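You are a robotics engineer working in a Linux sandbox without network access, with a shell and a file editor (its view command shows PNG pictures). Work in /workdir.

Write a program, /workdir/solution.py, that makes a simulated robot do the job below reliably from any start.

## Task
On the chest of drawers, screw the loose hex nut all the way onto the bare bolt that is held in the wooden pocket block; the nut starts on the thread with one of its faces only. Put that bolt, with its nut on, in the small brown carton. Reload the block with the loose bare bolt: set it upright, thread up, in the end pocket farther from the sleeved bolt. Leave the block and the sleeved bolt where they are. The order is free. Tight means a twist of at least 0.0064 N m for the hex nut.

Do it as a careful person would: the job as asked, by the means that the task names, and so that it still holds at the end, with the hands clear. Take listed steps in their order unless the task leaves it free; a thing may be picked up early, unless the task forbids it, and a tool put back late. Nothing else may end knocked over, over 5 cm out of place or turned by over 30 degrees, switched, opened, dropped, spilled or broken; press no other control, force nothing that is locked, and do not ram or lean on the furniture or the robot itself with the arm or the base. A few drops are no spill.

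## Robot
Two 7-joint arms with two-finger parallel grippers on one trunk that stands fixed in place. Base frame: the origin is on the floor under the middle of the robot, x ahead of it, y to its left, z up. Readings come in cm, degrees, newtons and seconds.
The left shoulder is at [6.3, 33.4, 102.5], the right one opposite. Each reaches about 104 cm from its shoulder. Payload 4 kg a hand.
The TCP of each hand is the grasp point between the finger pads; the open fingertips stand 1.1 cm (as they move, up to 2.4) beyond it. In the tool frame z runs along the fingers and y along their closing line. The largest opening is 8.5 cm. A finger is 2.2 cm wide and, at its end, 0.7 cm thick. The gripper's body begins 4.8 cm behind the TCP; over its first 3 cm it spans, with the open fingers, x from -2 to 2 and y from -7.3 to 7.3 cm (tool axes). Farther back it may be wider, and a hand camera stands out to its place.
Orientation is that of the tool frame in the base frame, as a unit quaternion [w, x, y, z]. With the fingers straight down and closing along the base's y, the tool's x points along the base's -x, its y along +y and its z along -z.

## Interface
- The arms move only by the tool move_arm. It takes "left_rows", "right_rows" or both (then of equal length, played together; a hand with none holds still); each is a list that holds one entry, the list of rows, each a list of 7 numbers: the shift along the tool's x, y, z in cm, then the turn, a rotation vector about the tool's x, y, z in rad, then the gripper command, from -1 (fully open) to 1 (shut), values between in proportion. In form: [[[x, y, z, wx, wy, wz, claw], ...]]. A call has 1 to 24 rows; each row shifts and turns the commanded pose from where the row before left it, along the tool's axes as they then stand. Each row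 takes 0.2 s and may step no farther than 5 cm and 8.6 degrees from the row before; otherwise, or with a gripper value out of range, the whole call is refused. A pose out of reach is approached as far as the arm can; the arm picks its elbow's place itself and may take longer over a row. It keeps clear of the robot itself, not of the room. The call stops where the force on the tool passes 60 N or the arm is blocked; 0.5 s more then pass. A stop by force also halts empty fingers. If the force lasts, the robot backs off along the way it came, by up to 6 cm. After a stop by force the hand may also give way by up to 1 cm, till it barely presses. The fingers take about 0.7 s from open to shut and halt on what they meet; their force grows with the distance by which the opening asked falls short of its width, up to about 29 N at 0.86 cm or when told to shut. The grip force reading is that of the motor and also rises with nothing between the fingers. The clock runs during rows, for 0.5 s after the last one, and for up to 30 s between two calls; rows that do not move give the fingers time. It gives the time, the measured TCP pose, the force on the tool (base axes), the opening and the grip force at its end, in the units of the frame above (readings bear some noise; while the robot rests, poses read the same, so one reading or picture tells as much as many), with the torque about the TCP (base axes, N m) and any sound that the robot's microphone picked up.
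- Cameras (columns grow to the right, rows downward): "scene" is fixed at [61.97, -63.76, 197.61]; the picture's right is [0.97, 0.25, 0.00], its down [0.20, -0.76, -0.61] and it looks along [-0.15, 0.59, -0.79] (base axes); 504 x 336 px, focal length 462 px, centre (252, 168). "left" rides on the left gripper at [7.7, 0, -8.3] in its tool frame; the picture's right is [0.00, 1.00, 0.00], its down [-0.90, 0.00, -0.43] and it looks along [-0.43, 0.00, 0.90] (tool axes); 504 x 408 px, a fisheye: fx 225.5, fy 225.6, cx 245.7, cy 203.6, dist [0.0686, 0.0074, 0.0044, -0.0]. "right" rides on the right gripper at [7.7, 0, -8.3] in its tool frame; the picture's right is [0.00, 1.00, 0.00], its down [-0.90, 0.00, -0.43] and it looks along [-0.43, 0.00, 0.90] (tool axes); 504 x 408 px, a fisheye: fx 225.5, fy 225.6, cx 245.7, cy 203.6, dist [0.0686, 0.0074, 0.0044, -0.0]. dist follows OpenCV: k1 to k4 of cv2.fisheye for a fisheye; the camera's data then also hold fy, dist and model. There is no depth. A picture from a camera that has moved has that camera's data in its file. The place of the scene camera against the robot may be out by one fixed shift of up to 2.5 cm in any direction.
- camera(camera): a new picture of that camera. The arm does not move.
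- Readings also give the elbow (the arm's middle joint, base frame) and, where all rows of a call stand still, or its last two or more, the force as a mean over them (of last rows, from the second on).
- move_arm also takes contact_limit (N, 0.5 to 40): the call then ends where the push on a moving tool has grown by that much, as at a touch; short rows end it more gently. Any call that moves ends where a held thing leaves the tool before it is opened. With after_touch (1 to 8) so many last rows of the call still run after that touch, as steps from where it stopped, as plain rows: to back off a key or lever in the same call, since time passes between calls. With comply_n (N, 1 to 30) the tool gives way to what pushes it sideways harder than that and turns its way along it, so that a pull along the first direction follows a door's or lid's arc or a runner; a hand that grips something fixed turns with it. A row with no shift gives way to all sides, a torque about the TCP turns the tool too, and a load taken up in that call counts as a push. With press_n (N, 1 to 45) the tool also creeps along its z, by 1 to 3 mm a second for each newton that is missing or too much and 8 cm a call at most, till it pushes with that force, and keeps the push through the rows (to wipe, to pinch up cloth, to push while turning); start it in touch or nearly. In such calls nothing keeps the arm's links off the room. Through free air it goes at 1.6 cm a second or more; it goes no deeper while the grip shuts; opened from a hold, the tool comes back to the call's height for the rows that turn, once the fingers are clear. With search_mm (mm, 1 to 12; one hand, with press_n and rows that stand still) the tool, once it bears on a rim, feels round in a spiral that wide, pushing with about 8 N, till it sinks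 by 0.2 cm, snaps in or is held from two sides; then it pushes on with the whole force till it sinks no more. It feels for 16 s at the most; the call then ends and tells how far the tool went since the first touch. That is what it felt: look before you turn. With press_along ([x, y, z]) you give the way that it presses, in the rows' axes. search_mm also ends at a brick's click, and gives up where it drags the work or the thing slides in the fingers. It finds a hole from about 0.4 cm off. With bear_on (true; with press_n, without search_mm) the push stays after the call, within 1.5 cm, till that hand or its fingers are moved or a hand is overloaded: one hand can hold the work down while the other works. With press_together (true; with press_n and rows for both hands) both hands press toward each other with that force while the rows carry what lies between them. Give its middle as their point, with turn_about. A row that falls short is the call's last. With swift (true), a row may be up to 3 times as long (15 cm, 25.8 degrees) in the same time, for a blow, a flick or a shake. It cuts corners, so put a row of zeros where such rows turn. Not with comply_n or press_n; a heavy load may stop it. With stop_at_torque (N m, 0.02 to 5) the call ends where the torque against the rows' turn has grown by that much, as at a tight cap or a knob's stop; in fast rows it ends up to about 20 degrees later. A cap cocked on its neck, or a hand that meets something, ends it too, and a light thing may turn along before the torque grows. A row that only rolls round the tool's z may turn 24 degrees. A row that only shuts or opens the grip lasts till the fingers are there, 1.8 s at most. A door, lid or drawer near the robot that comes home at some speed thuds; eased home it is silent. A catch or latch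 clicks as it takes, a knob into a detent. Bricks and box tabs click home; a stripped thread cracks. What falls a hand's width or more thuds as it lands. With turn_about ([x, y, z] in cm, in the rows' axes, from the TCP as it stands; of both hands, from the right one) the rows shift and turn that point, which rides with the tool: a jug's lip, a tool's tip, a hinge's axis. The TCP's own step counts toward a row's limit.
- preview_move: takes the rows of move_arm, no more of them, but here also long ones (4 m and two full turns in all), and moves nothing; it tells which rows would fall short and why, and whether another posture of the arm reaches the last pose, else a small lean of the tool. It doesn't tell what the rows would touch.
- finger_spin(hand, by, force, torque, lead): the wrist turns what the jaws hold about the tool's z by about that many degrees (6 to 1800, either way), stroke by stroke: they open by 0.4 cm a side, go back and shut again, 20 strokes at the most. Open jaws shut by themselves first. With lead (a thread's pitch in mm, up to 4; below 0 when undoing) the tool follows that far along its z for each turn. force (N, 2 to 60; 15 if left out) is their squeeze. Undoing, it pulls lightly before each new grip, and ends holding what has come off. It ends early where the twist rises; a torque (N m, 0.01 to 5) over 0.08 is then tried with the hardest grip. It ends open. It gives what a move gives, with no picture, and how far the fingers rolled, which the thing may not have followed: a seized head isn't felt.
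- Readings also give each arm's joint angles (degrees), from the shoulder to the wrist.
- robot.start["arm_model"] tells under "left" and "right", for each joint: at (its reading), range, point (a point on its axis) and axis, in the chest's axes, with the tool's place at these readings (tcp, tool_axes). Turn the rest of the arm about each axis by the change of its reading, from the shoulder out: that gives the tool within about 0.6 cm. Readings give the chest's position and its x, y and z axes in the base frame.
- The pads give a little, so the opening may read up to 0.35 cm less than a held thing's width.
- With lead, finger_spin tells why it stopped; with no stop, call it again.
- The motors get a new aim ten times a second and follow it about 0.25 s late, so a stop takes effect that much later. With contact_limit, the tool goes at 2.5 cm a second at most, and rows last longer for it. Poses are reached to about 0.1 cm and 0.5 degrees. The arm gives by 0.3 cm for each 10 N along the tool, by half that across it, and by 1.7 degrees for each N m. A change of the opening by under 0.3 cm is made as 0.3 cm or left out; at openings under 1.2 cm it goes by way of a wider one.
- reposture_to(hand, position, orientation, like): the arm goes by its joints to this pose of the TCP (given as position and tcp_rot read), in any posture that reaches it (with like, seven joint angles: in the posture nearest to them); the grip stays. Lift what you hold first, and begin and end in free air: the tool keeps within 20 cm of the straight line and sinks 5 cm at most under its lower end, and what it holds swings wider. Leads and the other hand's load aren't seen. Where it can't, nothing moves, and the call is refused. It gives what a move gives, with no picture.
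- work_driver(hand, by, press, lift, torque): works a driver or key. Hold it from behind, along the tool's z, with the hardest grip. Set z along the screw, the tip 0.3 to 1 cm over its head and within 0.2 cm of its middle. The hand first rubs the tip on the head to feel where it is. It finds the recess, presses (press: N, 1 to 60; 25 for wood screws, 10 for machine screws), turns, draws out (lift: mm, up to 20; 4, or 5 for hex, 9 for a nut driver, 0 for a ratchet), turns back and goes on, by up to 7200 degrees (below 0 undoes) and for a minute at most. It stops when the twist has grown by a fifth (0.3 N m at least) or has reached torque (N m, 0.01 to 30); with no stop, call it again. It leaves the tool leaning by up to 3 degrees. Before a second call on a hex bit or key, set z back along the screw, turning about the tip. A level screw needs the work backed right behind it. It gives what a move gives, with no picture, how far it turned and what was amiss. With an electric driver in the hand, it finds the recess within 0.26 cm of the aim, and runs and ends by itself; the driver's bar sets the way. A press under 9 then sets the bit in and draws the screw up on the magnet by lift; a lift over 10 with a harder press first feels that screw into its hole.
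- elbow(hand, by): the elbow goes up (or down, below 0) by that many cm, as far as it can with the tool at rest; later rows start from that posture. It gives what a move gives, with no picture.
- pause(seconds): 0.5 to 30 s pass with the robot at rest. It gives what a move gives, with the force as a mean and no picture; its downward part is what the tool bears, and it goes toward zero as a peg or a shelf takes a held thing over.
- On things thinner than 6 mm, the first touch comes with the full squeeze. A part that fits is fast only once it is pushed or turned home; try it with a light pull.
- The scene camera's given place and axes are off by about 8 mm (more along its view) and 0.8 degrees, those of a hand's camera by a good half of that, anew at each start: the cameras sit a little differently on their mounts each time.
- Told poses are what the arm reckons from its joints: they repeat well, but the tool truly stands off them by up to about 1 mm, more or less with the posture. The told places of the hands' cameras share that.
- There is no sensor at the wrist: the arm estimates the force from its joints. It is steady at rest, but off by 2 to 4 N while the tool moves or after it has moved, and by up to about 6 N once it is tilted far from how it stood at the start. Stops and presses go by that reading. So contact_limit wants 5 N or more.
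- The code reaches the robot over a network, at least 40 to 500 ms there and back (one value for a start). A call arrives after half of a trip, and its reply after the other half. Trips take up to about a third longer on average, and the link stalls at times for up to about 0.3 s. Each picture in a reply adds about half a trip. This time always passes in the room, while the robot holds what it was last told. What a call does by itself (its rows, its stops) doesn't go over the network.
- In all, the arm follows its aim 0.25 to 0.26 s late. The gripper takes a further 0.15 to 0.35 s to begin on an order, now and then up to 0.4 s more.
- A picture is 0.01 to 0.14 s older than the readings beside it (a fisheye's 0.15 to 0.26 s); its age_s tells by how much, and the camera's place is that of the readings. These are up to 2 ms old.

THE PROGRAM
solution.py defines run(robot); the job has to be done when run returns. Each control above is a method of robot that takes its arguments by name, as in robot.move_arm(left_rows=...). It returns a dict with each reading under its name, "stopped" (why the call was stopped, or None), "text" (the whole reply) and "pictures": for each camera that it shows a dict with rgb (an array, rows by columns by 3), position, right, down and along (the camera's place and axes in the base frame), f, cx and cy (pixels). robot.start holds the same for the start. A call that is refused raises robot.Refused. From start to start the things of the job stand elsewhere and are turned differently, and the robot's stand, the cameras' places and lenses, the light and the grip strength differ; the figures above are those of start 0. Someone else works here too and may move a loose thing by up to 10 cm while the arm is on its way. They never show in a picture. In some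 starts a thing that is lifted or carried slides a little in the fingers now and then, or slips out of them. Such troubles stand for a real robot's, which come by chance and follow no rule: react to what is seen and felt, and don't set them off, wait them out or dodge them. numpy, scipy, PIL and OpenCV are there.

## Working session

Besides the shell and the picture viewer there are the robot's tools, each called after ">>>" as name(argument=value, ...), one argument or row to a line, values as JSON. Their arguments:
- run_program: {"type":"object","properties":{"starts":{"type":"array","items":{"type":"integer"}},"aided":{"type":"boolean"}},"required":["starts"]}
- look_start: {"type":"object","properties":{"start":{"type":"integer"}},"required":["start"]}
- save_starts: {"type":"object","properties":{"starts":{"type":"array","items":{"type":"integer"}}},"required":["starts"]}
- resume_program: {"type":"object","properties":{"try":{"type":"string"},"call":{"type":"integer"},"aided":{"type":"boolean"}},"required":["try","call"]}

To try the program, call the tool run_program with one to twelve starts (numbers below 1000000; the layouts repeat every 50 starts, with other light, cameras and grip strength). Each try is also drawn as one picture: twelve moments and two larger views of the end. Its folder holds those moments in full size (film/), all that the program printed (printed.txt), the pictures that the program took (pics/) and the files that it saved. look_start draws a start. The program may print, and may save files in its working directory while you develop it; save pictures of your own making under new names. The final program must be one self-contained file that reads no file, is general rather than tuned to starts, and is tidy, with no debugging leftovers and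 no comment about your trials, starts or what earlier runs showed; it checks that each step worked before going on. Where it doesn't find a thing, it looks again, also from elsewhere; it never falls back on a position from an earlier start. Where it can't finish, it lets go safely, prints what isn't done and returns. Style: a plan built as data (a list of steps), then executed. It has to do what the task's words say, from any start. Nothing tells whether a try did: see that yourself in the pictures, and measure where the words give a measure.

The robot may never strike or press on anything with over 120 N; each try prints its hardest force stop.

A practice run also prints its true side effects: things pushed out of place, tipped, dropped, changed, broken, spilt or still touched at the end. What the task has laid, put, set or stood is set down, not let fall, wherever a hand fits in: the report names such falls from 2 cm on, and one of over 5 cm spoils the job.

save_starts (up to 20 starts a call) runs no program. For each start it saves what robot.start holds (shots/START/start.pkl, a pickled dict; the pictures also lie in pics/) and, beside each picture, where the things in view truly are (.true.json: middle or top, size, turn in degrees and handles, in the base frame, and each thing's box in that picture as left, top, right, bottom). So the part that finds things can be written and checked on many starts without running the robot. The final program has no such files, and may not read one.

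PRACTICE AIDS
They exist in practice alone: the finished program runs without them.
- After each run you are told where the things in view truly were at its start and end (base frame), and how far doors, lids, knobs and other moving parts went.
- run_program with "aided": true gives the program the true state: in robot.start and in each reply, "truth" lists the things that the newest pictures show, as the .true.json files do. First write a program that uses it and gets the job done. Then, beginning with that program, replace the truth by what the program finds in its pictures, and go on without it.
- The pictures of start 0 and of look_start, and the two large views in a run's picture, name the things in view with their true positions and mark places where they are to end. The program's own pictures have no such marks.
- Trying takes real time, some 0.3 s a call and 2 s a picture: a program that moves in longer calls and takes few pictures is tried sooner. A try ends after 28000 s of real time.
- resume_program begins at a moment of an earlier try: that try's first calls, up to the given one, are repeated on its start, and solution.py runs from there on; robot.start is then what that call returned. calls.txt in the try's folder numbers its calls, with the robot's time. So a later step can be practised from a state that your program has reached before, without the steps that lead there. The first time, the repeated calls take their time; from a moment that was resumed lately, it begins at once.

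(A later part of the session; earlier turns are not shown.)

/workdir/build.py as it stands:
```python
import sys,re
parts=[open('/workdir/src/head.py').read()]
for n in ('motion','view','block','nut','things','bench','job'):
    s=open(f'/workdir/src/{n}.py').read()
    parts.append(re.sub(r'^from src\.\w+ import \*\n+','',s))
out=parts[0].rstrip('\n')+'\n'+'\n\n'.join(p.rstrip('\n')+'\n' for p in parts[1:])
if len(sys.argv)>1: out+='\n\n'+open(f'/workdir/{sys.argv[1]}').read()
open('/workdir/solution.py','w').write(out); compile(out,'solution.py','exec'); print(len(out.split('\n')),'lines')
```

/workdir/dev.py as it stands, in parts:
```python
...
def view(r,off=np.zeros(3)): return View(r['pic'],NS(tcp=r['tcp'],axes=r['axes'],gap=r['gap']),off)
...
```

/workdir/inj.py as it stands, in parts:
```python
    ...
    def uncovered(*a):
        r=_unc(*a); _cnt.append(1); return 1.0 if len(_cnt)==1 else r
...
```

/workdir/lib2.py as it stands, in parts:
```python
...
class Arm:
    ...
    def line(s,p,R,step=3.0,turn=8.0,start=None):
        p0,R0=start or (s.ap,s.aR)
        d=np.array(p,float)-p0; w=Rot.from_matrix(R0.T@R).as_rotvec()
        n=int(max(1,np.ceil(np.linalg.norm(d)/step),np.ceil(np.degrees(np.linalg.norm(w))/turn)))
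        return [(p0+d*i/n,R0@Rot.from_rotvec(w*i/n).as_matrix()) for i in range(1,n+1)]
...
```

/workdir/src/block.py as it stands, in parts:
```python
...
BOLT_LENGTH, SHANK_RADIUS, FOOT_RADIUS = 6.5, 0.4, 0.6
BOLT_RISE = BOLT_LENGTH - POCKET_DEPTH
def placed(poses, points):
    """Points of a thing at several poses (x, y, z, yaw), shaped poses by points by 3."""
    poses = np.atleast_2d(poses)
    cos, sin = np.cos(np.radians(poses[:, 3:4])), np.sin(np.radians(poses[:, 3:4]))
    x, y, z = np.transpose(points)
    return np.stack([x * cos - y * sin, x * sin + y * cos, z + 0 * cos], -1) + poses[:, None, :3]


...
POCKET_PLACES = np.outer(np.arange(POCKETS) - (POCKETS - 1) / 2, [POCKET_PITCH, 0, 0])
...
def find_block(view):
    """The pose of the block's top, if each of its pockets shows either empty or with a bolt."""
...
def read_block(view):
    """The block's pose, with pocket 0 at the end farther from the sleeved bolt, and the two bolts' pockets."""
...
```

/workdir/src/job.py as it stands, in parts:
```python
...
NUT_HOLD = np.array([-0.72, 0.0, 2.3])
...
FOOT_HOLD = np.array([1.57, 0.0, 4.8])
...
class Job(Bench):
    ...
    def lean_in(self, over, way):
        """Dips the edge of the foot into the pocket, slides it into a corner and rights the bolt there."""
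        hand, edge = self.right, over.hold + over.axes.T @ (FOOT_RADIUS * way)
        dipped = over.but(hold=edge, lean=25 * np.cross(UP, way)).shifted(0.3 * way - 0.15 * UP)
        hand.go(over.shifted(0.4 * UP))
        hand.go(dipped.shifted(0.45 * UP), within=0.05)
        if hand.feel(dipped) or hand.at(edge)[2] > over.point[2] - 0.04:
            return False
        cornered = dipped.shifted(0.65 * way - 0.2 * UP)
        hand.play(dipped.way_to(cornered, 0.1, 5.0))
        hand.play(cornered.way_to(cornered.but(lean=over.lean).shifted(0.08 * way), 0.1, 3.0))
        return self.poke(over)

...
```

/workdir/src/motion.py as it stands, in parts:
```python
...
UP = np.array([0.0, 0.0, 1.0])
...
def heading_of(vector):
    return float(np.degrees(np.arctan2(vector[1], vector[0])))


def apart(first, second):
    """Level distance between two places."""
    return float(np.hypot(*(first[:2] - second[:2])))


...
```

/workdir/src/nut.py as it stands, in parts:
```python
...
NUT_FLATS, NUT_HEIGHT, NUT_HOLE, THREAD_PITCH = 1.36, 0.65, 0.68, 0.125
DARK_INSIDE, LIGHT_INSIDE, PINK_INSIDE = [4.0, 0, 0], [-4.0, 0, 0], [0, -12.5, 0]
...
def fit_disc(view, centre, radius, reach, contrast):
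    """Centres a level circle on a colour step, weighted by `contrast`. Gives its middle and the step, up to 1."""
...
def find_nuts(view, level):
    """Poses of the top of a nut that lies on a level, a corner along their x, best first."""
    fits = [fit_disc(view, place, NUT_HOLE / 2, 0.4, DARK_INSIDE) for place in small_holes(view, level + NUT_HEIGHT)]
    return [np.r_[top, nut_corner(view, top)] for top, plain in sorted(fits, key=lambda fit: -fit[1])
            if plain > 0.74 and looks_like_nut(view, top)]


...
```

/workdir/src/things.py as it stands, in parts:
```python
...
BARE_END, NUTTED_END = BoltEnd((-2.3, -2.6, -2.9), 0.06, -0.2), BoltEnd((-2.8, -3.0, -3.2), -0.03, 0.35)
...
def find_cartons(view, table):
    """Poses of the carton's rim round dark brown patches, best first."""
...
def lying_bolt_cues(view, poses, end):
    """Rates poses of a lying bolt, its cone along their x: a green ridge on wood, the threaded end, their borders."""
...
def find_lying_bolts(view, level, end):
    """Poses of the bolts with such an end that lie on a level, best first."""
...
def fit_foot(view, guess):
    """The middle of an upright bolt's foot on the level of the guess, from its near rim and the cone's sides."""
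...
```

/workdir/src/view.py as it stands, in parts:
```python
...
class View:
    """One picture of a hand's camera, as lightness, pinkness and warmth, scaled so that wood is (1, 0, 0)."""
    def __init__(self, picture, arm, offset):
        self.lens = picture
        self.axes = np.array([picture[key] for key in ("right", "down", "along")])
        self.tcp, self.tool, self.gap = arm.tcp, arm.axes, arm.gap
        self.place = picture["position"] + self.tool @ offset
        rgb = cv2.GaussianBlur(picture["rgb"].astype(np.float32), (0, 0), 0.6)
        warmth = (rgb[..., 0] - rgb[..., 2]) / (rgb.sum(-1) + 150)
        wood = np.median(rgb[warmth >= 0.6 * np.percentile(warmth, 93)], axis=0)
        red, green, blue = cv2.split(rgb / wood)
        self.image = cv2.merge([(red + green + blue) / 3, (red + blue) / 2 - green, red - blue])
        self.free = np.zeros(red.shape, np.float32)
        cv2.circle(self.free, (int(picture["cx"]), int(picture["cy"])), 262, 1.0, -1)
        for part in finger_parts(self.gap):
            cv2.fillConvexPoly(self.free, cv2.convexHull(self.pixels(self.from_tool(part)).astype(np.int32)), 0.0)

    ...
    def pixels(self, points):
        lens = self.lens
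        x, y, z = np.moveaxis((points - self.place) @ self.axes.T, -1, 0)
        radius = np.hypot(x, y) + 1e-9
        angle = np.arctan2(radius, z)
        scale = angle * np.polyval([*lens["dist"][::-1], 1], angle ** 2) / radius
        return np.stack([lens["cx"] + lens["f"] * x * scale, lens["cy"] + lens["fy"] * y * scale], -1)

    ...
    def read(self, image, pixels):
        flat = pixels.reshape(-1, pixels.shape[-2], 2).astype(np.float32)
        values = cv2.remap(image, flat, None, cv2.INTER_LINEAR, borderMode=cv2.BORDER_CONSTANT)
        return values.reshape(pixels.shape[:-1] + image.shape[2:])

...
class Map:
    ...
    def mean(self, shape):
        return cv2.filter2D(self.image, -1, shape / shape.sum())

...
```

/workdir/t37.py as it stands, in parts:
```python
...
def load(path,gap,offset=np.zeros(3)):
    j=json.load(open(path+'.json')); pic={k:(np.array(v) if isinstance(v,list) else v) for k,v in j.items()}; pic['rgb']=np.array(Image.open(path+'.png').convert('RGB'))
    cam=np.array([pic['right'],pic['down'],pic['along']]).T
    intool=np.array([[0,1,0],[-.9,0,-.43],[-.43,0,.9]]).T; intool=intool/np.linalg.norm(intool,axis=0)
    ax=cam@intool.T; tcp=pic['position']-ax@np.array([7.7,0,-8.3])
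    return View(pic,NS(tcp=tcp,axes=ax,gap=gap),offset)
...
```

>>> run_program(
  starts=[657,659,727,718,701,709,731],
  aided=true,
)

```text
start 657: the program ran to its end; ended at 1188 s after 657 calls; force stops 0; side effects: bolt on the floor; picture: runs/036_start657/film.png
truly, at the start (base frame, cm): cone bolt middle [68.2, -7.4, 99.4], turned 135.0 degrees; small carton middle [70.1, 23.3, 97.5], turned 98.0 degrees; cone bolt middle [62.5, -16.5, 95.5], turned -45.0 degrees; first pocket of the block top [68.2, -7.4, 96.2], turned 135.0 degrees; flat washer middle [57.6, 3.2, 102.1], turned -165.0 degrees; expansion sleeve middle [57.6, 3.2, 99.5], turned -165.0 degrees; pocket block middle [59.4, 1.4, 96.2], turned 135.0 degrees
truly, at the end (base frame, cm): cone bolt middle [70.4, 23.5, 96.0], turned -80.0 degrees; small carton middle [70.1, 23.3, 97.5], turned 98.0 degrees; cone bolt middle [16.2, -60.8, 0.5], turned 135.0 degrees; first pocket of the block top [69.0, -8.8, 96.2], turned 134.0 degrees; flat washer middle [58.6, 2.0, 102.0], turned -172.0 degrees; hex nut middle [67.0, 23.2, 96.1], turned -85.0 degrees; expansion sleeve middle [58.6, 1.9, 99.5], turned -172.0 degrees; sleeved and washered bolt middle [58.6, 1.9, 99.4], turned -166.0 degrees; pocket block middle [60.3, 0.1, 96.2], turned 134.0 degrees
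truly, parts that move: top chest drawer slides from 0 (shut) to 343 (open) mm: 0 at the start, 0 to 0 on the way, 0 at the end; desk fan speed dial turns from 0 (shut) to 120 (open) degrees: 0 at the start, 0 to 0 on the way, 0 at the end; desk fan vanes turns from 0 (shut) to 180 (open) degrees: 0 at the start, 0 to 0 on the way, 0 at the end; second chest drawer slides from 0 (shut) to 343 (open) mm: 0 at the start, 0 to 0 on the way, 0 at the end
MODE leantest
Could not stand the loose bolt in the end pocket: the bolt's foot does not go into the pocket.
Could not stand the loose bolt in the end pocket: the bolt's foot does not go into the pocket.
Could not pick up the loose bolt: the loose bolt is not in the right hand.
Could not pick up the loose bolt: the loose bolt is no longer where it was.
Could not pick up the loose bolt: the loose bolt is no longer where it was.
Could not pick up the loose bolt: the loose bolt is no longer where it was.
Could not pick up the loose bolt: the loose bolt is not in the right hand.
Not done: pick up the loose bolt; stand the loose bolt in the end pocket; check that it stands upright

start 659: the program ran to its end; ended at 2214 s after 1175 calls; force stops 0; side effects: none; picture: runs/036_start659/film.png
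truly, at the start (base frame, cm): cone bolt middle [71.8, -11.0, 99.4], turned 135.0 degrees; small carton middle [67.7, 19.0, 97.5], turned 167.0 degrees; cone bolt middle [66.0, -20.1, 95.5], turned -45.0 degrees; first pocket of the block top [71.8, -11.0, 96.2], turned 135.0 degrees; flat washer middle [61.2, -0.4, 102.1], turned -165.0 degrees; expansion sleeve middle [61.2, -0.4, 99.5], turned -165.0 degrees; pocket block middle [62.9, -2.1, 96.2], turned 135.0 degrees
truly, at the end (base frame, cm): cone bolt middle [68.1, 18.9, 96.0], turned -100.0 degrees; small carton middle [67.7, 19.0, 97.5], turned 167.0 degrees; cone bolt middle [61.4, -11.9, 98.2], turned 23.0 degrees; first pocket of the block top [74.5, -12.7, 96.2], turned 136.0 degrees; hex nut middle [64.9, 19.9, 96.1], turned -107.0 degrees; flat washer middle [63.7, -2.3, 102.0], turned -149.0 degrees
truly, parts that move: top chest drawer slides from 0 (shut) to 343 (open) mm: 0 at the start, 0 to 0 on the way, 0 at the end; desk fan speed dial turns from 0 (shut) to 120 (open) degrees: 0 at the start, 0 to 0 on the way, 0 at the end; desk fan vanes turns from 0 (shut) to 180 (open) degrees: 0 at the start, 0 to 0 on the way, 0 at the end; second chest drawer slides from 0 (shut) to 343 (open) mm: 0 at the start, 0 to 0 on the way, 0 at the end
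MODE leantest
Could not stand the loose bolt in the end pocket: the bolt's foot does not go into the pocket.
Could not stand the loose bolt in the end pocket: the right arm was stopped: stopped in row 12 (right hand): the held thing left the tool; the commanded pose is
Could not stand the loose bolt in the end pocket: the loose bolt is not in the right hand.
Could not pick up the loose bolt: the right hand has no room there.
Could not pick up the loose bolt: the right hand has no room there.
Could not stand the loose bolt in the end pocket: the bolt's foot does not go into the pocket.
Could not pick up the loose bolt: the loose bolt is nowhere to be seen.
Could not pick up the loose bolt: the loose bolt is nowhere to be seen.
Could not pick up the loose bolt: the loose bolt is nowhere to be seen.
Not done: pick up the loose bolt; stand the loose bolt in the end pocket; check that it stands upright

start 727: the program ran to its end; ended at 2338 s after 1195 calls; force stops 0; side effects: none; picture: runs/036_start727/film.png
truly, at the start (base frame, cm): cone bolt middle [57.6, -11.0, 99.4], turned 135.0 degrees; small carton middle [55.5, 11.8, 97.5], turned -157.0 degrees; cone bolt middle [51.9, -20.1, 95.5], turned -45.0 degrees; first pocket of the block top [57.6, -11.0, 96.2], turned 135.0 degrees; flat washer middle [47.0, -0.4, 102.1], turned -165.0 degrees; expansion sleeve middle [47.0, -0.4, 99.5], turned -165.0 degrees; pocket block middle [48.8, -2.1, 96.2], turned 135.0 degrees; hex nut middle [59.4, 1.4, 95.3], turned 45.0 degrees; desk fan plug middle [76.9, 13.3, 109.0], turned -45.0 degrees
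truly, at the end (base frame, cm): cone bolt middle [55.7, 11.7, 96.0], turned -62.0 degrees; small carton middle [55.5, 11.8, 97.5], turned -157.0 degrees; cone bolt middle [51.9, -20.0, 95.5], turned -41.0 degrees; first pocket of the block top [57.8, -11.6, 96.2], turned 134.0 degrees; hex nut middle [52.7, 10.2, 96.1], turned -64.0 degrees; flat washer middle [47.3, -0.9, 102.0], turned 179.0 degrees; expansion sleeve middle [47.3, -0.9, 99.4], turned 179.0 degrees; sleeved and washered bolt middle [47.3, -0.9, 99.4], turned -166.0 degrees; pocket block middle [49.1, -2.7, 96.2], turned 134.0 degrees; desk fan plug middle [76.9, 13.3, 109.0], turned -45.0 degrees
truly, parts that move: desk fan vanes turns from 0 (shut) to 180 (open) degrees: 0 at the start, 0 to 0 on the way, 0 at the end; desk fan speed dial turns from 0 (shut) to 120 (open) degrees: 0 at the start, 0 to 0 on the way, 0 at the end; top chest drawer slides from 0 (shut) to 343 (open) mm: 0 at the start, 0 to 0 on the way, 0 at the end; second chest drawer slides from 0 (shut) to 343 (open) mm: 0 at the start, 0 to 0 on the way, 0 at the end
MODE leantest
Could not stand the loose bolt in the end pocket: the right arm does not reach there.
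Could not stand the loose bolt in the end pocket: the right arm does not reach there.
Could not stand the loose bolt in the end pocket: the bolt's foot does not go into the pocket.
Could not stand the loose bolt in the end pocket: the bolt's foot does not go into the pocket.
Could not stand the loose bolt in the end pocket: the bolt's foot does not go into the pocket.
Not done: stand the loose bolt in the end pocket; check that it stands upright

start 718: the program ran to its end; ended at 1547 s after 728 calls; force stops 0; side effects: bolt on the floor; picture: runs/036_start718/film.png
truly, at the start (base frame, cm): cone bolt middle [64.7, -18.0, 99.4], turned 135.0 degrees; small carton middle [68.0, 11.3, 97.5], turned -2.0 degrees; cone bolt middle [59.0, -27.2, 95.5], turned -45.0 degrees; first pocket of the block top [64.7, -18.0, 96.2], turned 135.0 degrees; flat washer middle [54.1, -7.4, 102.1], turned -165.0 degrees; expansion sleeve middle [54.1, -7.4, 99.5], turned -165.0 degrees; pocket block middle [55.9, -9.2, 96.2], turned 135.0 degrees; hex nut middle [66.5, -5.6, 95.3], turned 45.0 degrees; desk fan plug middle [84.0, 6.2, 109.0], turned -45.0 degrees
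truly, at the end (base frame, cm): cone bolt middle [68.0, 11.4, 96.0], turned -88.0 degrees; small carton middle [68.0, 11.3, 97.5], turned -2.0 degrees; cone bolt middle [39.3, -51.1, 0.5], turned -27.0 degrees; first pocket of the block top [64.4, -18.6, 96.2], turned 134.0 degrees; flat washer middle [54.0, -7.7, 102.0], turned -175.0 degrees; expansion sleeve middle [54.0, -7.7, 99.4], turned -175.0 degrees; sleeved and washered bolt middle [54.0, -7.7, 99.4], turned -166.0 degrees; pocket block middle [55.8, -9.5, 96.2], turned 134.0 degrees; hex nut middle [64.6, 11.5, 96.1], turned -92.0 degrees
truly, parts that move: top chest drawer slides from 0 (shut) to 343 (open) mm: 0 at the start, 0 to 0 on the way, 0 at the end; desk fan speed dial turns from 0 (shut) to 120 (open) degrees: 0 at the start, 0 to 0 on the way, 0 at the end; desk fan vanes turns from 0 (shut) to 180 (open) degrees: 0 at the start, 0 to 0 on the way, 0 at the end; second chest drawer slides from 0 (shut) to 343 (open) mm: 0 at the start, 0 to 0 on the way, 0 at the end
MODE leantest
Could not stand the loose bolt in the end pocket: the bolt's foot does not go into the pocket.
Could not stand the loose bolt in the end pocket: the bolt's foot does not go into the pocket.
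Could not pick up the loose bolt: the loose bolt is nowhere to be seen.
Could not pick up the loose bolt: the loose bolt is nowhere to be seen.
Could not pick up the loose bolt: the loose bolt is nowhere to be seen.
Could not pick up the loose bolt: the loose bolt is nowhere to be seen.
Could not pick up the loose bolt: the loose bolt is nowhere to be seen.
Not done: pick up the loose bolt; stand the loose bolt in the end pocket; check that it stands upright

start 701: the program ran to its end; ended at 111 s after 59 calls; force stops 0; side effects: none; picture: runs/036_start701/film.png
truly, at the start (base frame, cm): cone bolt middle [61.2, -14.5, 99.4], turned 135.0 degrees; small carton middle [51.0, 17.2, 97.5], turned -67.0 degrees; cone bolt middle [55.4, -23.6, 95.5], turned -45.0 degrees; first pocket of the block top [61.2, -14.5, 96.2], turned 135.0 degrees; expansion sleeve middle [50.6, -3.9, 99.5], turned -165.0 degrees; pocket block middle [52.3, -5.6, 96.2], turned 135.0 degrees; hex nut middle [62.9, -2.1, 95.3], turned 45.0 degrees; desk fan plug middle [80.5, 9.8, 109.0], turned -45.0 degrees
truly, at the end (base frame, cm): cone bolt middle [61.2, -14.5, 99.4], turned 136.0 degrees; small carton middle [51.0, 17.2, 97.5], turned -67.0 degrees; cone bolt middle [55.4, -23.6, 95.5], turned -45.0 degrees; first pocket of the block top [61.1, -14.6, 96.2], turned 135.0 degrees; hex nut middle [61.2, -14.5, 102.8], turned 68.0 degrees; flat washer middle [50.5, -3.9, 102.0], turned -165.0 degrees; expansion sleeve middle [50.5, -3.9, 99.5], turned -165.0 degrees; pocket block middle [52.3, -5.7, 96.2], turned 135.0 degrees
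truly, parts that move: desk fan vanes turns from 0 (shut) to 180 (open) degrees: 0 at the start, 0 to 0 on the way, 0 at the end; top chest drawer slides from 0 (shut) to 343 (open) mm: 0 at the start, 0 to 0 on the way, 0 at the end; desk fan speed dial turns from 0 (shut) to 120 (open) degrees: 0 at the start, 0 to 0 on the way, 0 at the end; second chest drawer slides from 0 (shut) to 343 (open) mm: 0 at the start, 0 to 0 on the way, 0 at the end
MODE falsemiss
The job is done.

start 709: the program ran to its end; ended at 116 s after 60 calls; force stops 0; side effects: none; picture: runs/036_start709/film.png
truly, at the start (base frame, cm): cone bolt middle [71.8, -10.9, 99.4], turned 135.0 degrees; small carton middle [67.7, 19.0, 97.5], turned 167.0 degrees; cone bolt middle [66.0, -20.1, 95.5], turned -45.0 degrees; first pocket of the block top [71.8, -10.9, 96.2], turned 135.0 degrees; flat washer middle [61.2, -0.3, 102.1], turned -165.0 degrees; expansion sleeve middle [61.2, -0.3, 99.5], turned -165.0 degrees; pocket block middle [62.9, -2.1, 96.2], turned 135.0 degrees
truly, at the end (base frame, cm): cone bolt middle [71.9, -10.9, 99.4], turned 133.0 degrees; small carton middle [67.7, 19.0, 97.5], turned 167.0 degrees; cone bolt middle [66.0, -20.1, 95.5], turned -45.0 degrees; first pocket of the block top [71.8, -10.9, 96.2], turned 135.0 degrees; flat washer middle [61.2, -0.3, 102.0], turned -165.0 degrees; expansion sleeve middle [61.2, -0.3, 99.5], turned -165.0 degrees
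truly, parts that move: top chest drawer slides from 0 (shut) to 343 (open) mm: 0 at the start, 0 to 0 on the way, 0 at the end; desk fan speed dial turns from 0 (shut) to 120 (open) degrees: 0 at the start, 0 to 0 on the way, 0 at the end; desk fan vanes turns from 0 (shut) to 180 (open) degrees: 0 at the start, 0 to 0 on the way, 0 at the end; second chest drawer slides from 0 (shut) to 343 (open) mm: 0 at the start, 0 to 0 on the way, 0 at the end
MODE falsemiss
The job is done.

start 731: the program ran to its end; ended at 385 s after 202 calls; force stops 0; side effects: none; picture: runs/036_start731/film.png
truly, at the start (base frame, cm): cone bolt middle [68.2, -7.4, 99.4], turned 135.0 degrees; small carton middle [57.8, 21.6, 97.5], turned -93.0 degrees; cone bolt middle [62.5, -16.5, 95.5], turned -45.0 degrees; first pocket of the block top [68.2, -7.4, 96.2], turned 135.0 degrees; flat washer middle [57.6, 3.2, 102.1], turned -165.0 degrees; expansion sleeve middle [57.6, 3.2, 99.5], turned -165.0 degrees; pocket block middle [59.4, 1.4, 96.2], turned 135.0 degrees; hex nut middle [70.0, 5.0, 95.3], turned 45.0 degrees
truly, at the end (base frame, cm): cone bolt middle [68.4, -7.4, 99.4], turned 120.0 degrees; small carton middle [57.8, 21.6, 97.5], turned -93.0 degrees; cone bolt middle [62.5, -16.5, 95.5], turned -45.0 degrees; first pocket of the block top [68.3, -7.4, 96.2], turned 135.0 degrees; flat washer middle [57.6, 3.2, 102.0], turned -165.0 degrees; expansion sleeve middle [57.6, 3.2, 99.5], turned -165.0 degrees; pocket block middle [59.4, 1.4, 96.2], turned 135.0 degrees
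truly, parts that move: top chest drawer slides from 0 (shut) to 343 (open) mm: 0 at the start, 0 to 0 on the way, 0 at the end; desk fan speed dial turns from 0 (shut) to 120 (open) degrees: 0 at the start, 0 to 0 on the way, 0 at the end; desk fan vanes turns from 0 (shut) to 180 (open) degrees: 0 at the start, 0 to 0 on the way, 0 at the end; second chest drawer slides from 0 (shut) to 343 (open) mm: 0 at the start, 0 to 0 on the way, 0 at the end
MODE flip
Could not start the nut on the bare bolt: the nut is not in the right hand.
Could not start the nut on the bare bolt: the nut does not catch with that face, and has been turned over.
The job is done.
```

```bash
cd /workdir && for s in 657 659 727 718; do echo "## $s"; grep TRIAL runs/036_start$s/log.txt | awk '{printf "%s/%s:%s(t%s) ",$2,$3,$4,$6} END{print "\n" $0}'; grep -A8 Traceback runs/036_start$s/log.txt | tail -4; done; for s in 701 709 731; do echo "## $s"; grep -A3 "look.*nut_has_caught" runs/036_start$s/log.txt | grep "uncovered\|fit_disc\|  nut_has" | tr -s ' \n' ' '; echo; done
```

```text
## 657
0/0.0:in(t1) 0/0.2:in(t2) 0/0.32:in(t2) 1/0.32:in(t2) 1/0.0:out(t4) 1/0.2:in(t6) 2/0.2:out(t6) 2/0.32:out(t10) 2/0.0:out(t19) 3/0.0:out(t23) 3/0.2:out(t28) 3/0.32:out(t39) 4/0.32:out(t42) 4/0.0:out(t48) 4/0.2:out(t54) 0/0.0:out(t0) 0/0.2:in(t2) 0/0.32:in(t2) 1/0.32:in(t2) 1/0.0:out(t3) 1/0.2:out(t4) 2/0.2:out(t11) 2/0.32:out(t18) 2/0.0:out(t26) 3/0.0:out(t33) 3/0.2:out(t39) 3/0.32:out(t41) 4/0.32:out(t44) 4/0.0:out(t48) 4/0.2:out(t48) 
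TRIAL 4 0.2 out tilt 48 shift [ 0.1 -0.5  0. ] gap 0.77
## 659
0/0.0:in(t1) 0/0.2:in(t2) 0/0.32:in(t3) 1/0.32:in(t3) 1/0.0:in(t6) 1/0.2:in(t6) 2/0.2:in(t5) 2/0.32:in(t8) 2/0.0:out(t7) 3/0.0:out(t14) 3/0.2:out(t19) 3/0.32:out(t25) 4/0.32:out(t46) 4/0.0:out(t58) 4/0.2:out(t69) 0/0.0:rim(t4) 0/0.2:in(t1) 0/0.32:in(t6) 1/0.32:in(t7) 1/0.0:in(t9) 1/0.2:in(t8) 2/0.2:in(t8) 2/0.32:in(t9) 2/0.0:out(t10) 3/0.0:out(t15) 3/0.2:out(t23) 3/0.32:out(t25) 0/0.0:out(t92) 0/0.2:out(t92) 0/0.32:out(t92) 1/0.32:in(t92) 1/0.0:out(t92) 1/0.2:out(t92) 2/0.2:out(t92) 2/0.32:out(t92) 2/0.0:out(t92) 3/0.0:in(t92) 3/0.2:out(t92) 3/0.32:in(t92) 4/0.32:out(t92) 4/0.0:out(t91) 4/0.2:out(t91) 0/0.0:in(t0) 0/0.2:in(t4) 0/0.32:in(t5) 1/0.32:in(t5) 1/0.0:in(t6) 1/0.2:in(t7) 2/0.2:in(t6) 2/0.32:in(t6) 2/0.0:out(t8) 3/0.0:out(t17) 3/0.2:out(t20) 3/0.32:out(t23) 4/0.32:in(t44) 4/0.0:in(t76) 4/0.2:in(t78) 
TRIAL 4 0.2 in tilt 78 shift [ 1.  -0.8  0. ] gap 0.75
## 727
0/0.0:in(t0) 0/0.2:in(t2) 0/0.32:in(t4) 1/0.32:rim(t3) 1/0.0:in(t4) 0/0.0:out(t6) 0/0.2:out(t11) 0/0.32:out(t15) 1/0.32:out(t20) 1/0.0:out(t30) 1/0.2:out(t37) 2/0.2:out(t42) 2/0.32:in(t55) 2/0.0:out(t71) 3/0.0:in(t70) 3/0.2:in(t71) 3/0.32:out(t71) 4/0.32:in(t71) 4/0.0:out(t71) 4/0.2:out(t71) 0/0.0:out(t41) 0/0.2:out(t40) 0/0.32:out(t43) 1/0.32:out(t55) 1/0.0:out(t63) 1/0.2:out(t63) 2/0.2:out(t63) 2/0.32:out(t63) 2/0.0:out(t64) 3/0.0:out(t63) 3/0.2:out(t64) 3/0.32:out(t64) 4/0.32:out(t64) 4/0.0:out(t65) 4/0.2:out(t64) 0/0.0:in(t1) 0/0.2:in(t3) 0/0.32:in(t3) 1/0.32:in(t3) 1/0.0:in(t3) 1/0.2:in(t5) 2/0.2:in(t5) 2/0.32:in(t5) 2/0.0:out(t5) 3/0.0:out(t13) 3/0.2:out(t17) 3/0.32:out(t40) 4/0.32:out(t58) 4/0.0:out(t69) 4/0.2:out(t68) 0/0.0:in(t1) 0/0.2:in(t3) 0/0.32:in(t2) 1/0.32:in(t2) 1/0.0:out(t4) 1/0.2:out(t11) 2/0.2:out(t15) 2/0.32:out(t18) 2/0.0:out(t22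) 3/0.0:out(t23) 3/0.2:out(t29) 3/0.32:out(t40) 4/0.32:out(t46) 4/0.0:out(t57) 4/0.2:out(t57) 
TRIAL 4 0.2 out tilt 57 shift [-0.   0.1  0. ] gap 0.76
## 718
0/0.0:in(t0) 0/0.2:in(t1) 0/0.32:in(t2) 1/0.32:in(t2) 1/0.0:out(t3) 1/0.2:in(t4) 2/0.2:in(t4) 2/0.32:in(t4) 2/0.0:in(t5) 3/0.0:out(t5) 3/0.2:out(t10) 3/0.32:out(t11) 4/0.32:out(t15) 4/0.0:out(t19) 4/0.2:out(t22) 0/0.0:in(t1) 0/0.2:out(t8) 0/0.32:out(t18) 1/0.32:out(t28) 1/0.0:out(t36) 1/0.2:out(t39) 2/0.2:out(t43) 2/0.32:out(t44) 2/0.0:out(t49) 3/0.0:out(t49) 3/0.2:out(t50) 3/0.32:out(t55) 4/0.32:out(t61) 4/0.0:out(t64) 4/0.2:out(t65) 
TRIAL 4 0.2 out tilt 65 shift [-0.3 -0.7  0. ] gap 0.76
## 701
 fit_disc ([ 61.17 -14.37 102.31] 0.13) nut_has_caught True 
## 709
 fit_disc ([ 71.72 -10.69 102.27] 0.14) nut_has_caught True 
## 731
 uncovered 0.37 fit_disc ([ 68.37 -7.44 102.32] 0.73) nut_has_caught False uncovered 0.46 fit_disc ([ 68.35 -7.4 102.32] 0.76) nut_has_caught False uncovered 0.51 fit_disc ([ 68.29 -7.41 102.32] 0.73) nut_has_caught False uncovered 0.37 fit_disc ([ 68.34 -7.45 102.32] 0.77) nut_has_caught False uncovered 0.00 nut_has_caught True 
```

```bash
cd /workdir && sed -i 's/cornered = dipped.shifted(0.65 \* way - 0.2 \* UP)/cornered = dipped.shifted(0.65 * way - 0.3 * UP)/' src/job.py && grep -n "cornered =" src/job.py && python build.py && cp -r src keep/src_036 && cat > t39.py <<'E'
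from t37 import *
from PIL import ImageDraw
out=Image.new('RGB',(1008,408))
for i,n in enumerate(('017','020')):
    r=pickle.load(open(glob.glob(f'runs/035_start657/rec_{n}*')[0],'rb')); v=View(r['pic'],NS(tcp=r['tcp'],axes=r['axes'],gap=r['gap']),r['offset'])
    im=Image.fromarray(r['pic']['rgb']); d=ImageDraw.Draw(im)
    for k,p in enumerate(find_lying_bolts(v,95.01,BARE_END)):
        c=lying_bolt_cues(v,p[None],BARE_END)[:,0]; print(n,np.round(p,1),np.round(c,2),round(float([1,.4,.3,.15,.15]@c),2))
        a,b=v.pixels(placed(p,[[-3.2,0,0],[3.2,0,0]])[0]); d.line([*a,*b],fill=(0,0,255)); d.text(tuple(a),str(k),fill=(255,0,0))
    rgb=r['pic']['rgb'].astype(np.float32); rgb=cv2.GaussianBlur(rgb,(0,0),.6); w=(rgb[...,0]-rgb[...,2])/(rgb.sum(-1)+150); print('wood',np.median(rgb[w>=.6*np.percentile(w,93)],axis=0))
    out.paste(im,(504*i,0))
out.resize((1512,612),Image.BICUBIC).save('v657b.png')
E
python t39.py
```

```text
260:        cornered = dipped.shifted(0.65 * way - 0.3 * UP)
1331 lines
017 [ 47.8  -6.7  95.5 114.4] [0.91 0.61 0.29 1.72 0.26] 1.53
017 [ 47.8  -6.7  95.5 114.4] [0.91 0.61 0.29 1.7  0.27] 1.53
017 [ 44.2  -2.5  95.5 -33.4] [ 0.93  0.57 -0.04  1.75  0.04] 1.41
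017 [ 60.  -19.4  95.5 -21.9] [ 0.88  0.79 -0.02  1.37  0.06] 1.4
017 [ 62.1 -20.3  95.5 -47.8] [0.81 0.82 0.72 0.1  0.08] 1.38
017 [ 59.4 -18.8  95.5 111.2] [ 0.79  0.88  0.07  1.05 -0.04] 1.31
017 [ 55.2 -14.3  95.5 -24.4] [ 0.56  0.85  0.58  1.39 -0.06] 1.27
017 [ 51.  -10.1  95.5 111.2] [ 0.67  0.68  0.4   1.53 -0.14] 1.27
017 [ 67.3 -26.2  95.5 119.4] [ 0.59  0.8  -0.06  0.68  0.28] 1.04
017 [ 68.4 -27.4  95.5 -24.4] [ 0.53  0.7  -0.06  1.05  0.2 ] 0.98
wood [228.58926 183.57892 144.38698]
020 [ 62.4 -16.6  95.5  45. ] [0.88 0.87 0.72 1.   0.65] 1.69
wood [201.18233 161.22998 126.69521]
```

View /workdir/v657b.png

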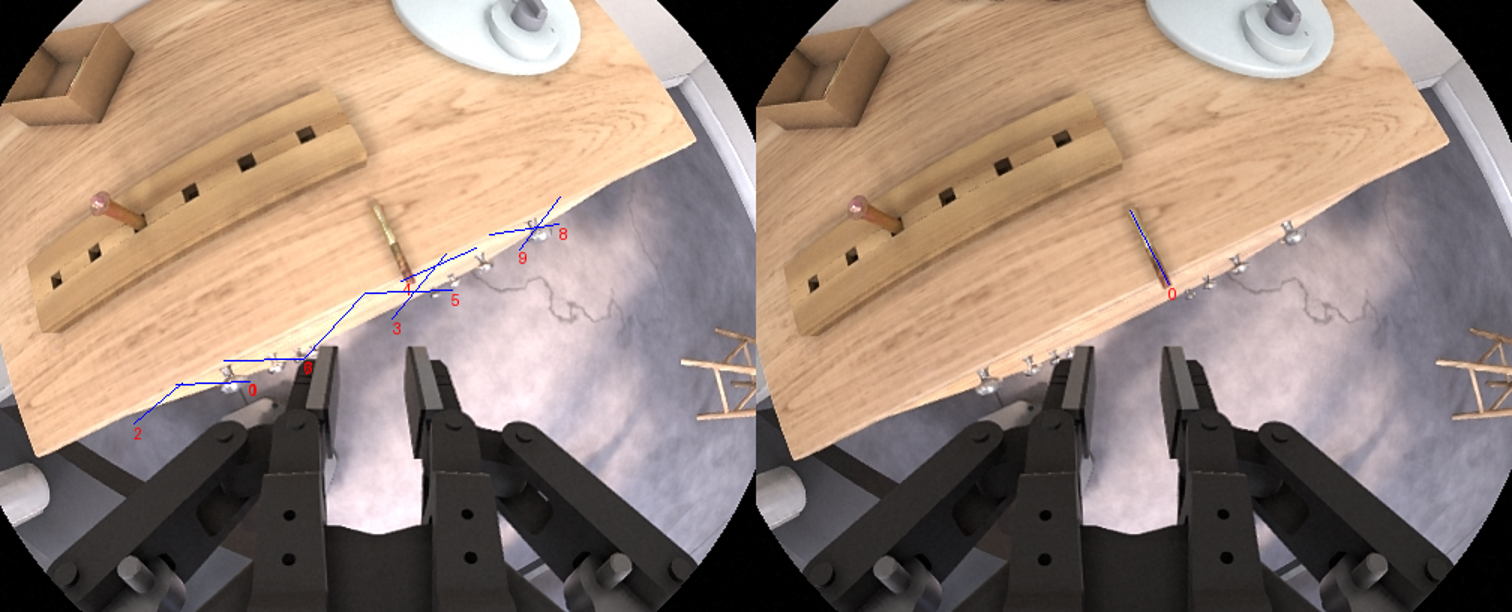

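```bash
cd /workdir && cat > t40.py <<'E'
from t37 import *
from multiprocessing import Pool
cv2.setNumThreads(1)
def views(r):
    v=View(r['pic'],NS(tcp=r['tcp'],axes=r['axes'],gap=r['gap']),r['offset'])
    import copy
    rgb=cv2.GaussianBlur(r['pic']['rgb'].astype(np.float32),(0,0),.6); w=(rgb[...,0]-rgb[...,2])/(rgb.sum(-1)+150); wood=np.median(rgb[w>=.6*np.percentile(w,93)],axis=0)
    out=[]
    for mode in (0,1):
        s=rgb/wood
        if mode: s=np.where(rgb[...,:1]>250,np.minimum(s,s[...,:1]),s)
        red,green,blue=cv2.split(s); u=copy.copy(v); u.image=cv2.merge([(red+green+blue)/3,(red+blue)/2-green,red-blue]); out.append(u)
    return out,(rgb[...,0]>250).mean(),wood
def one(f):
    r=pickle.load(open(f,'rb')); tag=r['tag']; vs,clip,wood=views(r); b=r['block']; res=[]
    if clip<0.0002: return None
    for v in vs:
        if tag.startswith('pick_loose') or tag.startswith('pick_nut'):
            nut=tag.startswith('pick_nut'); true=b[:2]+([10.6,3.55] if nut else [3.1,-17.95])
            fs=find_nuts(v,95.0) if nut else find_lying_bolts(v,95.0,BARE_END)
            res.append(''.join('T' if apart(p,true)<1 else 'f' for p in fs))
        elif tag.startswith('survey'): res.append(read_block(v) is not None)
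        elif tag.startswith('measure_block'): res.append(find_block(v) is not None)
        elif 'aim_nut' in tag:
            top=placed(b,POCKET_PLACES)[0,0]+BOLT_RISE*UP; a=fit_disc(v,r['tcp']+r['axes']@NUT_HOLD,NUT_HOLE/2,.8,LIGHT_INSIDE); e=fit_disc(v,top-.4*UP,SHANK_RADIUS,1.,PINK_INSIDE)
            res.append(np.r_[a[0][:2],a[1],e[0][:2],e[1]])
        elif 'caught' in tag: res.append(np.array([uncovered(v,r['tcp']+r['axes']@NUT_HOLD,heading_of(r['axes'][:,2]))]))
        elif 'carton' in tag or 'lay_bolt' in tag: res.append(len(find_cartons(v,95.))>0)
        elif 'check' in tag: res.append(np.array([fit_disc(v,placed(b,POCKET_PLACES)[0,0]+(BOLT_RISE-.4)*UP,SHANK_RADIUS,1.,PINK_INSIDE)[1]]))
        elif 'aim_foot' in tag: res.append(fit_foot(v,np.r_[(r['tcp']+r['axes']@FOOT_HOLD)[:2],b[2]])[:2])
        else: return None
    same=np.abs(res[0]-res[1]).max()<0.04 if isinstance(res[0],np.ndarray) else res[0]==res[1]
    return f[5:],clip,same,res
if __name__=='__main__':
    r=pickle.load(open(glob.glob('runs/035_start657/rec_017*')[0],'rb')); print('edge pixels',r['pic']['rgb'][200,230:240:3].tolist())
    fs=sorted(glob.glob('runs/02[279]_*/rec_*.pkl')+glob.glob('runs/035_start65*/rec_*.pkl')+glob.glob('runs/036_start65*/rec_01*.pkl'))
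    R=[x for x in Pool(4).map(one,fs,8) if x]; print(len(fs),'pictures',len(R),'with clipping')
    np.set_printoptions(precision=2,suppress=True)
    for f,c,s,res in R:
        if not s: print(f,round(c,3),res)
E
time python t40.py 2>&1 | tail -30
```

```text
edge pixels [[249, 225, 186], [255, 255, 224], [255, 251, 221], [244, 231, 199]]
848 pictures 86 with clipping
029_start513/rec_018_pick_loose_bolt-pick.pkl 0.066 ['Tf', 'T']
035_start657/rec_017_pick_loose_bolt-pick.pkl 0.135 ['ffffffffff', 'T']
035_start657/rec_019_pick_loose_bolt-pick.pkl 0.031 ['Tfff', 'T']
035_start657/rec_020_pick_loose_bolt-pick.pkl 0.009 ['T', 'Tf']
035_start657/rec_023_pick_loose_bolt-pick.pkl 0.015 ['Tffff', 'T']
035_start657/rec_024_pick_loose_bolt-pick.pkl 0.017 ['TTf', 'TT']
035_start657/rec_025_pick_loose_bolt-pick.pkl 0.004 ['Tf', 'TT']
036_start657/rec_017_pick_loose_bolt-pick.pkl 0.021 ['Tfffffff', 'TTff']
036_start657/rec_018_pick_loose_bolt-pick.pkl 0.025 ['Tf', 'T']
real	0m35.563s
user	1m0.967s
sys	0m8.582s
```

```bash
cd /workdir && python - <<'E'
p='src/view.py'; s=open(p).read()
old="        red, green, blue = cv2.split(rgb / wood)\n"
new='''        scaled, overexposed = rgb / wood, rgb[..., :1] > 250
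        red, green, blue = cv2.split(np.where(overexposed, np.minimum(scaled, scaled[..., :1]), scaled))
'''
assert old in s; open(p,'w').write(s.replace(old,new))
E
python t39.py && python build.py && awk 'length>120{print FNR": "length}' solution.py; rm -rf keep/src_036; cp -r src keep/src_037; cp solution.py keep/solution_037.py; diff keep/solution_030.py solution.py
```

```text
017 [ 62.3 -16.5  95.5  44.1] [0.88 0.9  0.89 0.84 0.61] 1.72
wood [228.58926 183.57892 144.38698]
020 [ 62.4 -16.6  95.5  45. ] [0.88 0.87 0.75 1.01 0.65] 1.7
020 [ 61.6 -18.5  95.5  67.8] [ 0.5   0.8  -0.01  1.47 -0.33] 0.99
wood [201.18233 161.22998 126.69521]
1332 lines
193,194c193,198
<         """Creeps toward the goal. Tells whether it touched something on the way."""
<         return self.play(self.pose.way_to(goal, step, 2.0), contact_limit=6.0)
---
>         """Creeps toward the goal. Tells whether it touched something: it was stopped, or is held short of the goal."""
>         if not self.play(self.pose.way_to(goal, step, 2.0), contact_limit=6.0):
>             if np.linalg.norm(self.at(goal.hold) - goal.point) < 0.3:
>                 return False
>             self.pose = goal.but(point=self.at(goal.hold))
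>         return True
271c275,276
<         red, green, blue = cv2.split(rgb / wood)
---
>         scaled, overexposed = rgb / wood, rgb[..., :1] > 250
>         red, green, blue = cv2.split(np.where(overexposed, np.minimum(scaled, scaled[..., :1]), scaled))
1051c1056
<         """Lifts and leans the nut a little: a bolt that it has caught follows and stays hidden under it."""
---
>         """Lifts and leans the nut: a bolt that it has caught follows, any other stays and comes into view."""
1057a1063,1065
>         if not caught:
>             hand.go(lifted.but(tilt=upright.tilt + 16).shifted(0.2 * UP), within=0.15)
>             caught = fit_disc(hand.look(), self.thread_top - 0.4 * UP, SHANK_RADIUS, 0.4, PINK_INSIDE)[1] < 0.4
1080c1088
<             if not hand.feel(on_top.shifted(-0.6 * UP)):
---
>             if not hand.feel(on_top.shifted(-UP)):
1169a1178,1180
>     def carton_stays(self, seen):
>         return apart(seen, self.carton) < 1.2 and abs(wrap(seen[3] - self.carton[3], 180)) < 8
> 
1175,1178c1186,1192
<         if not any(apart(seen, self.carton) < 1.2 and abs(wrap(seen[3] - self.carton[3], 180)) < 8
<                    for seen in self.cartons(hand.look())):
<             self.carton = self.seek(hand, "carton", self.cartons)
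<             raise Trouble("the carton is no longer where it was")
---
>         if not any(map(self.carton_stays, self.cartons(hand.look()))):
>             seen = self.seek(hand, "carton", self.cartons, self.carton)
>             if not self.carton_stays(seen):
>                 self.carton = seen
>                 raise Trouble("the carton is no longer where it was")
>             self.travel(hand, high)
>             hand.expect(NUTTED_BOLT)
1229c1243
<         cornered = dipped.shifted(0.65 * way)
---
>         cornered = dipped.shifted(0.65 * way - 0.3 * UP)
```

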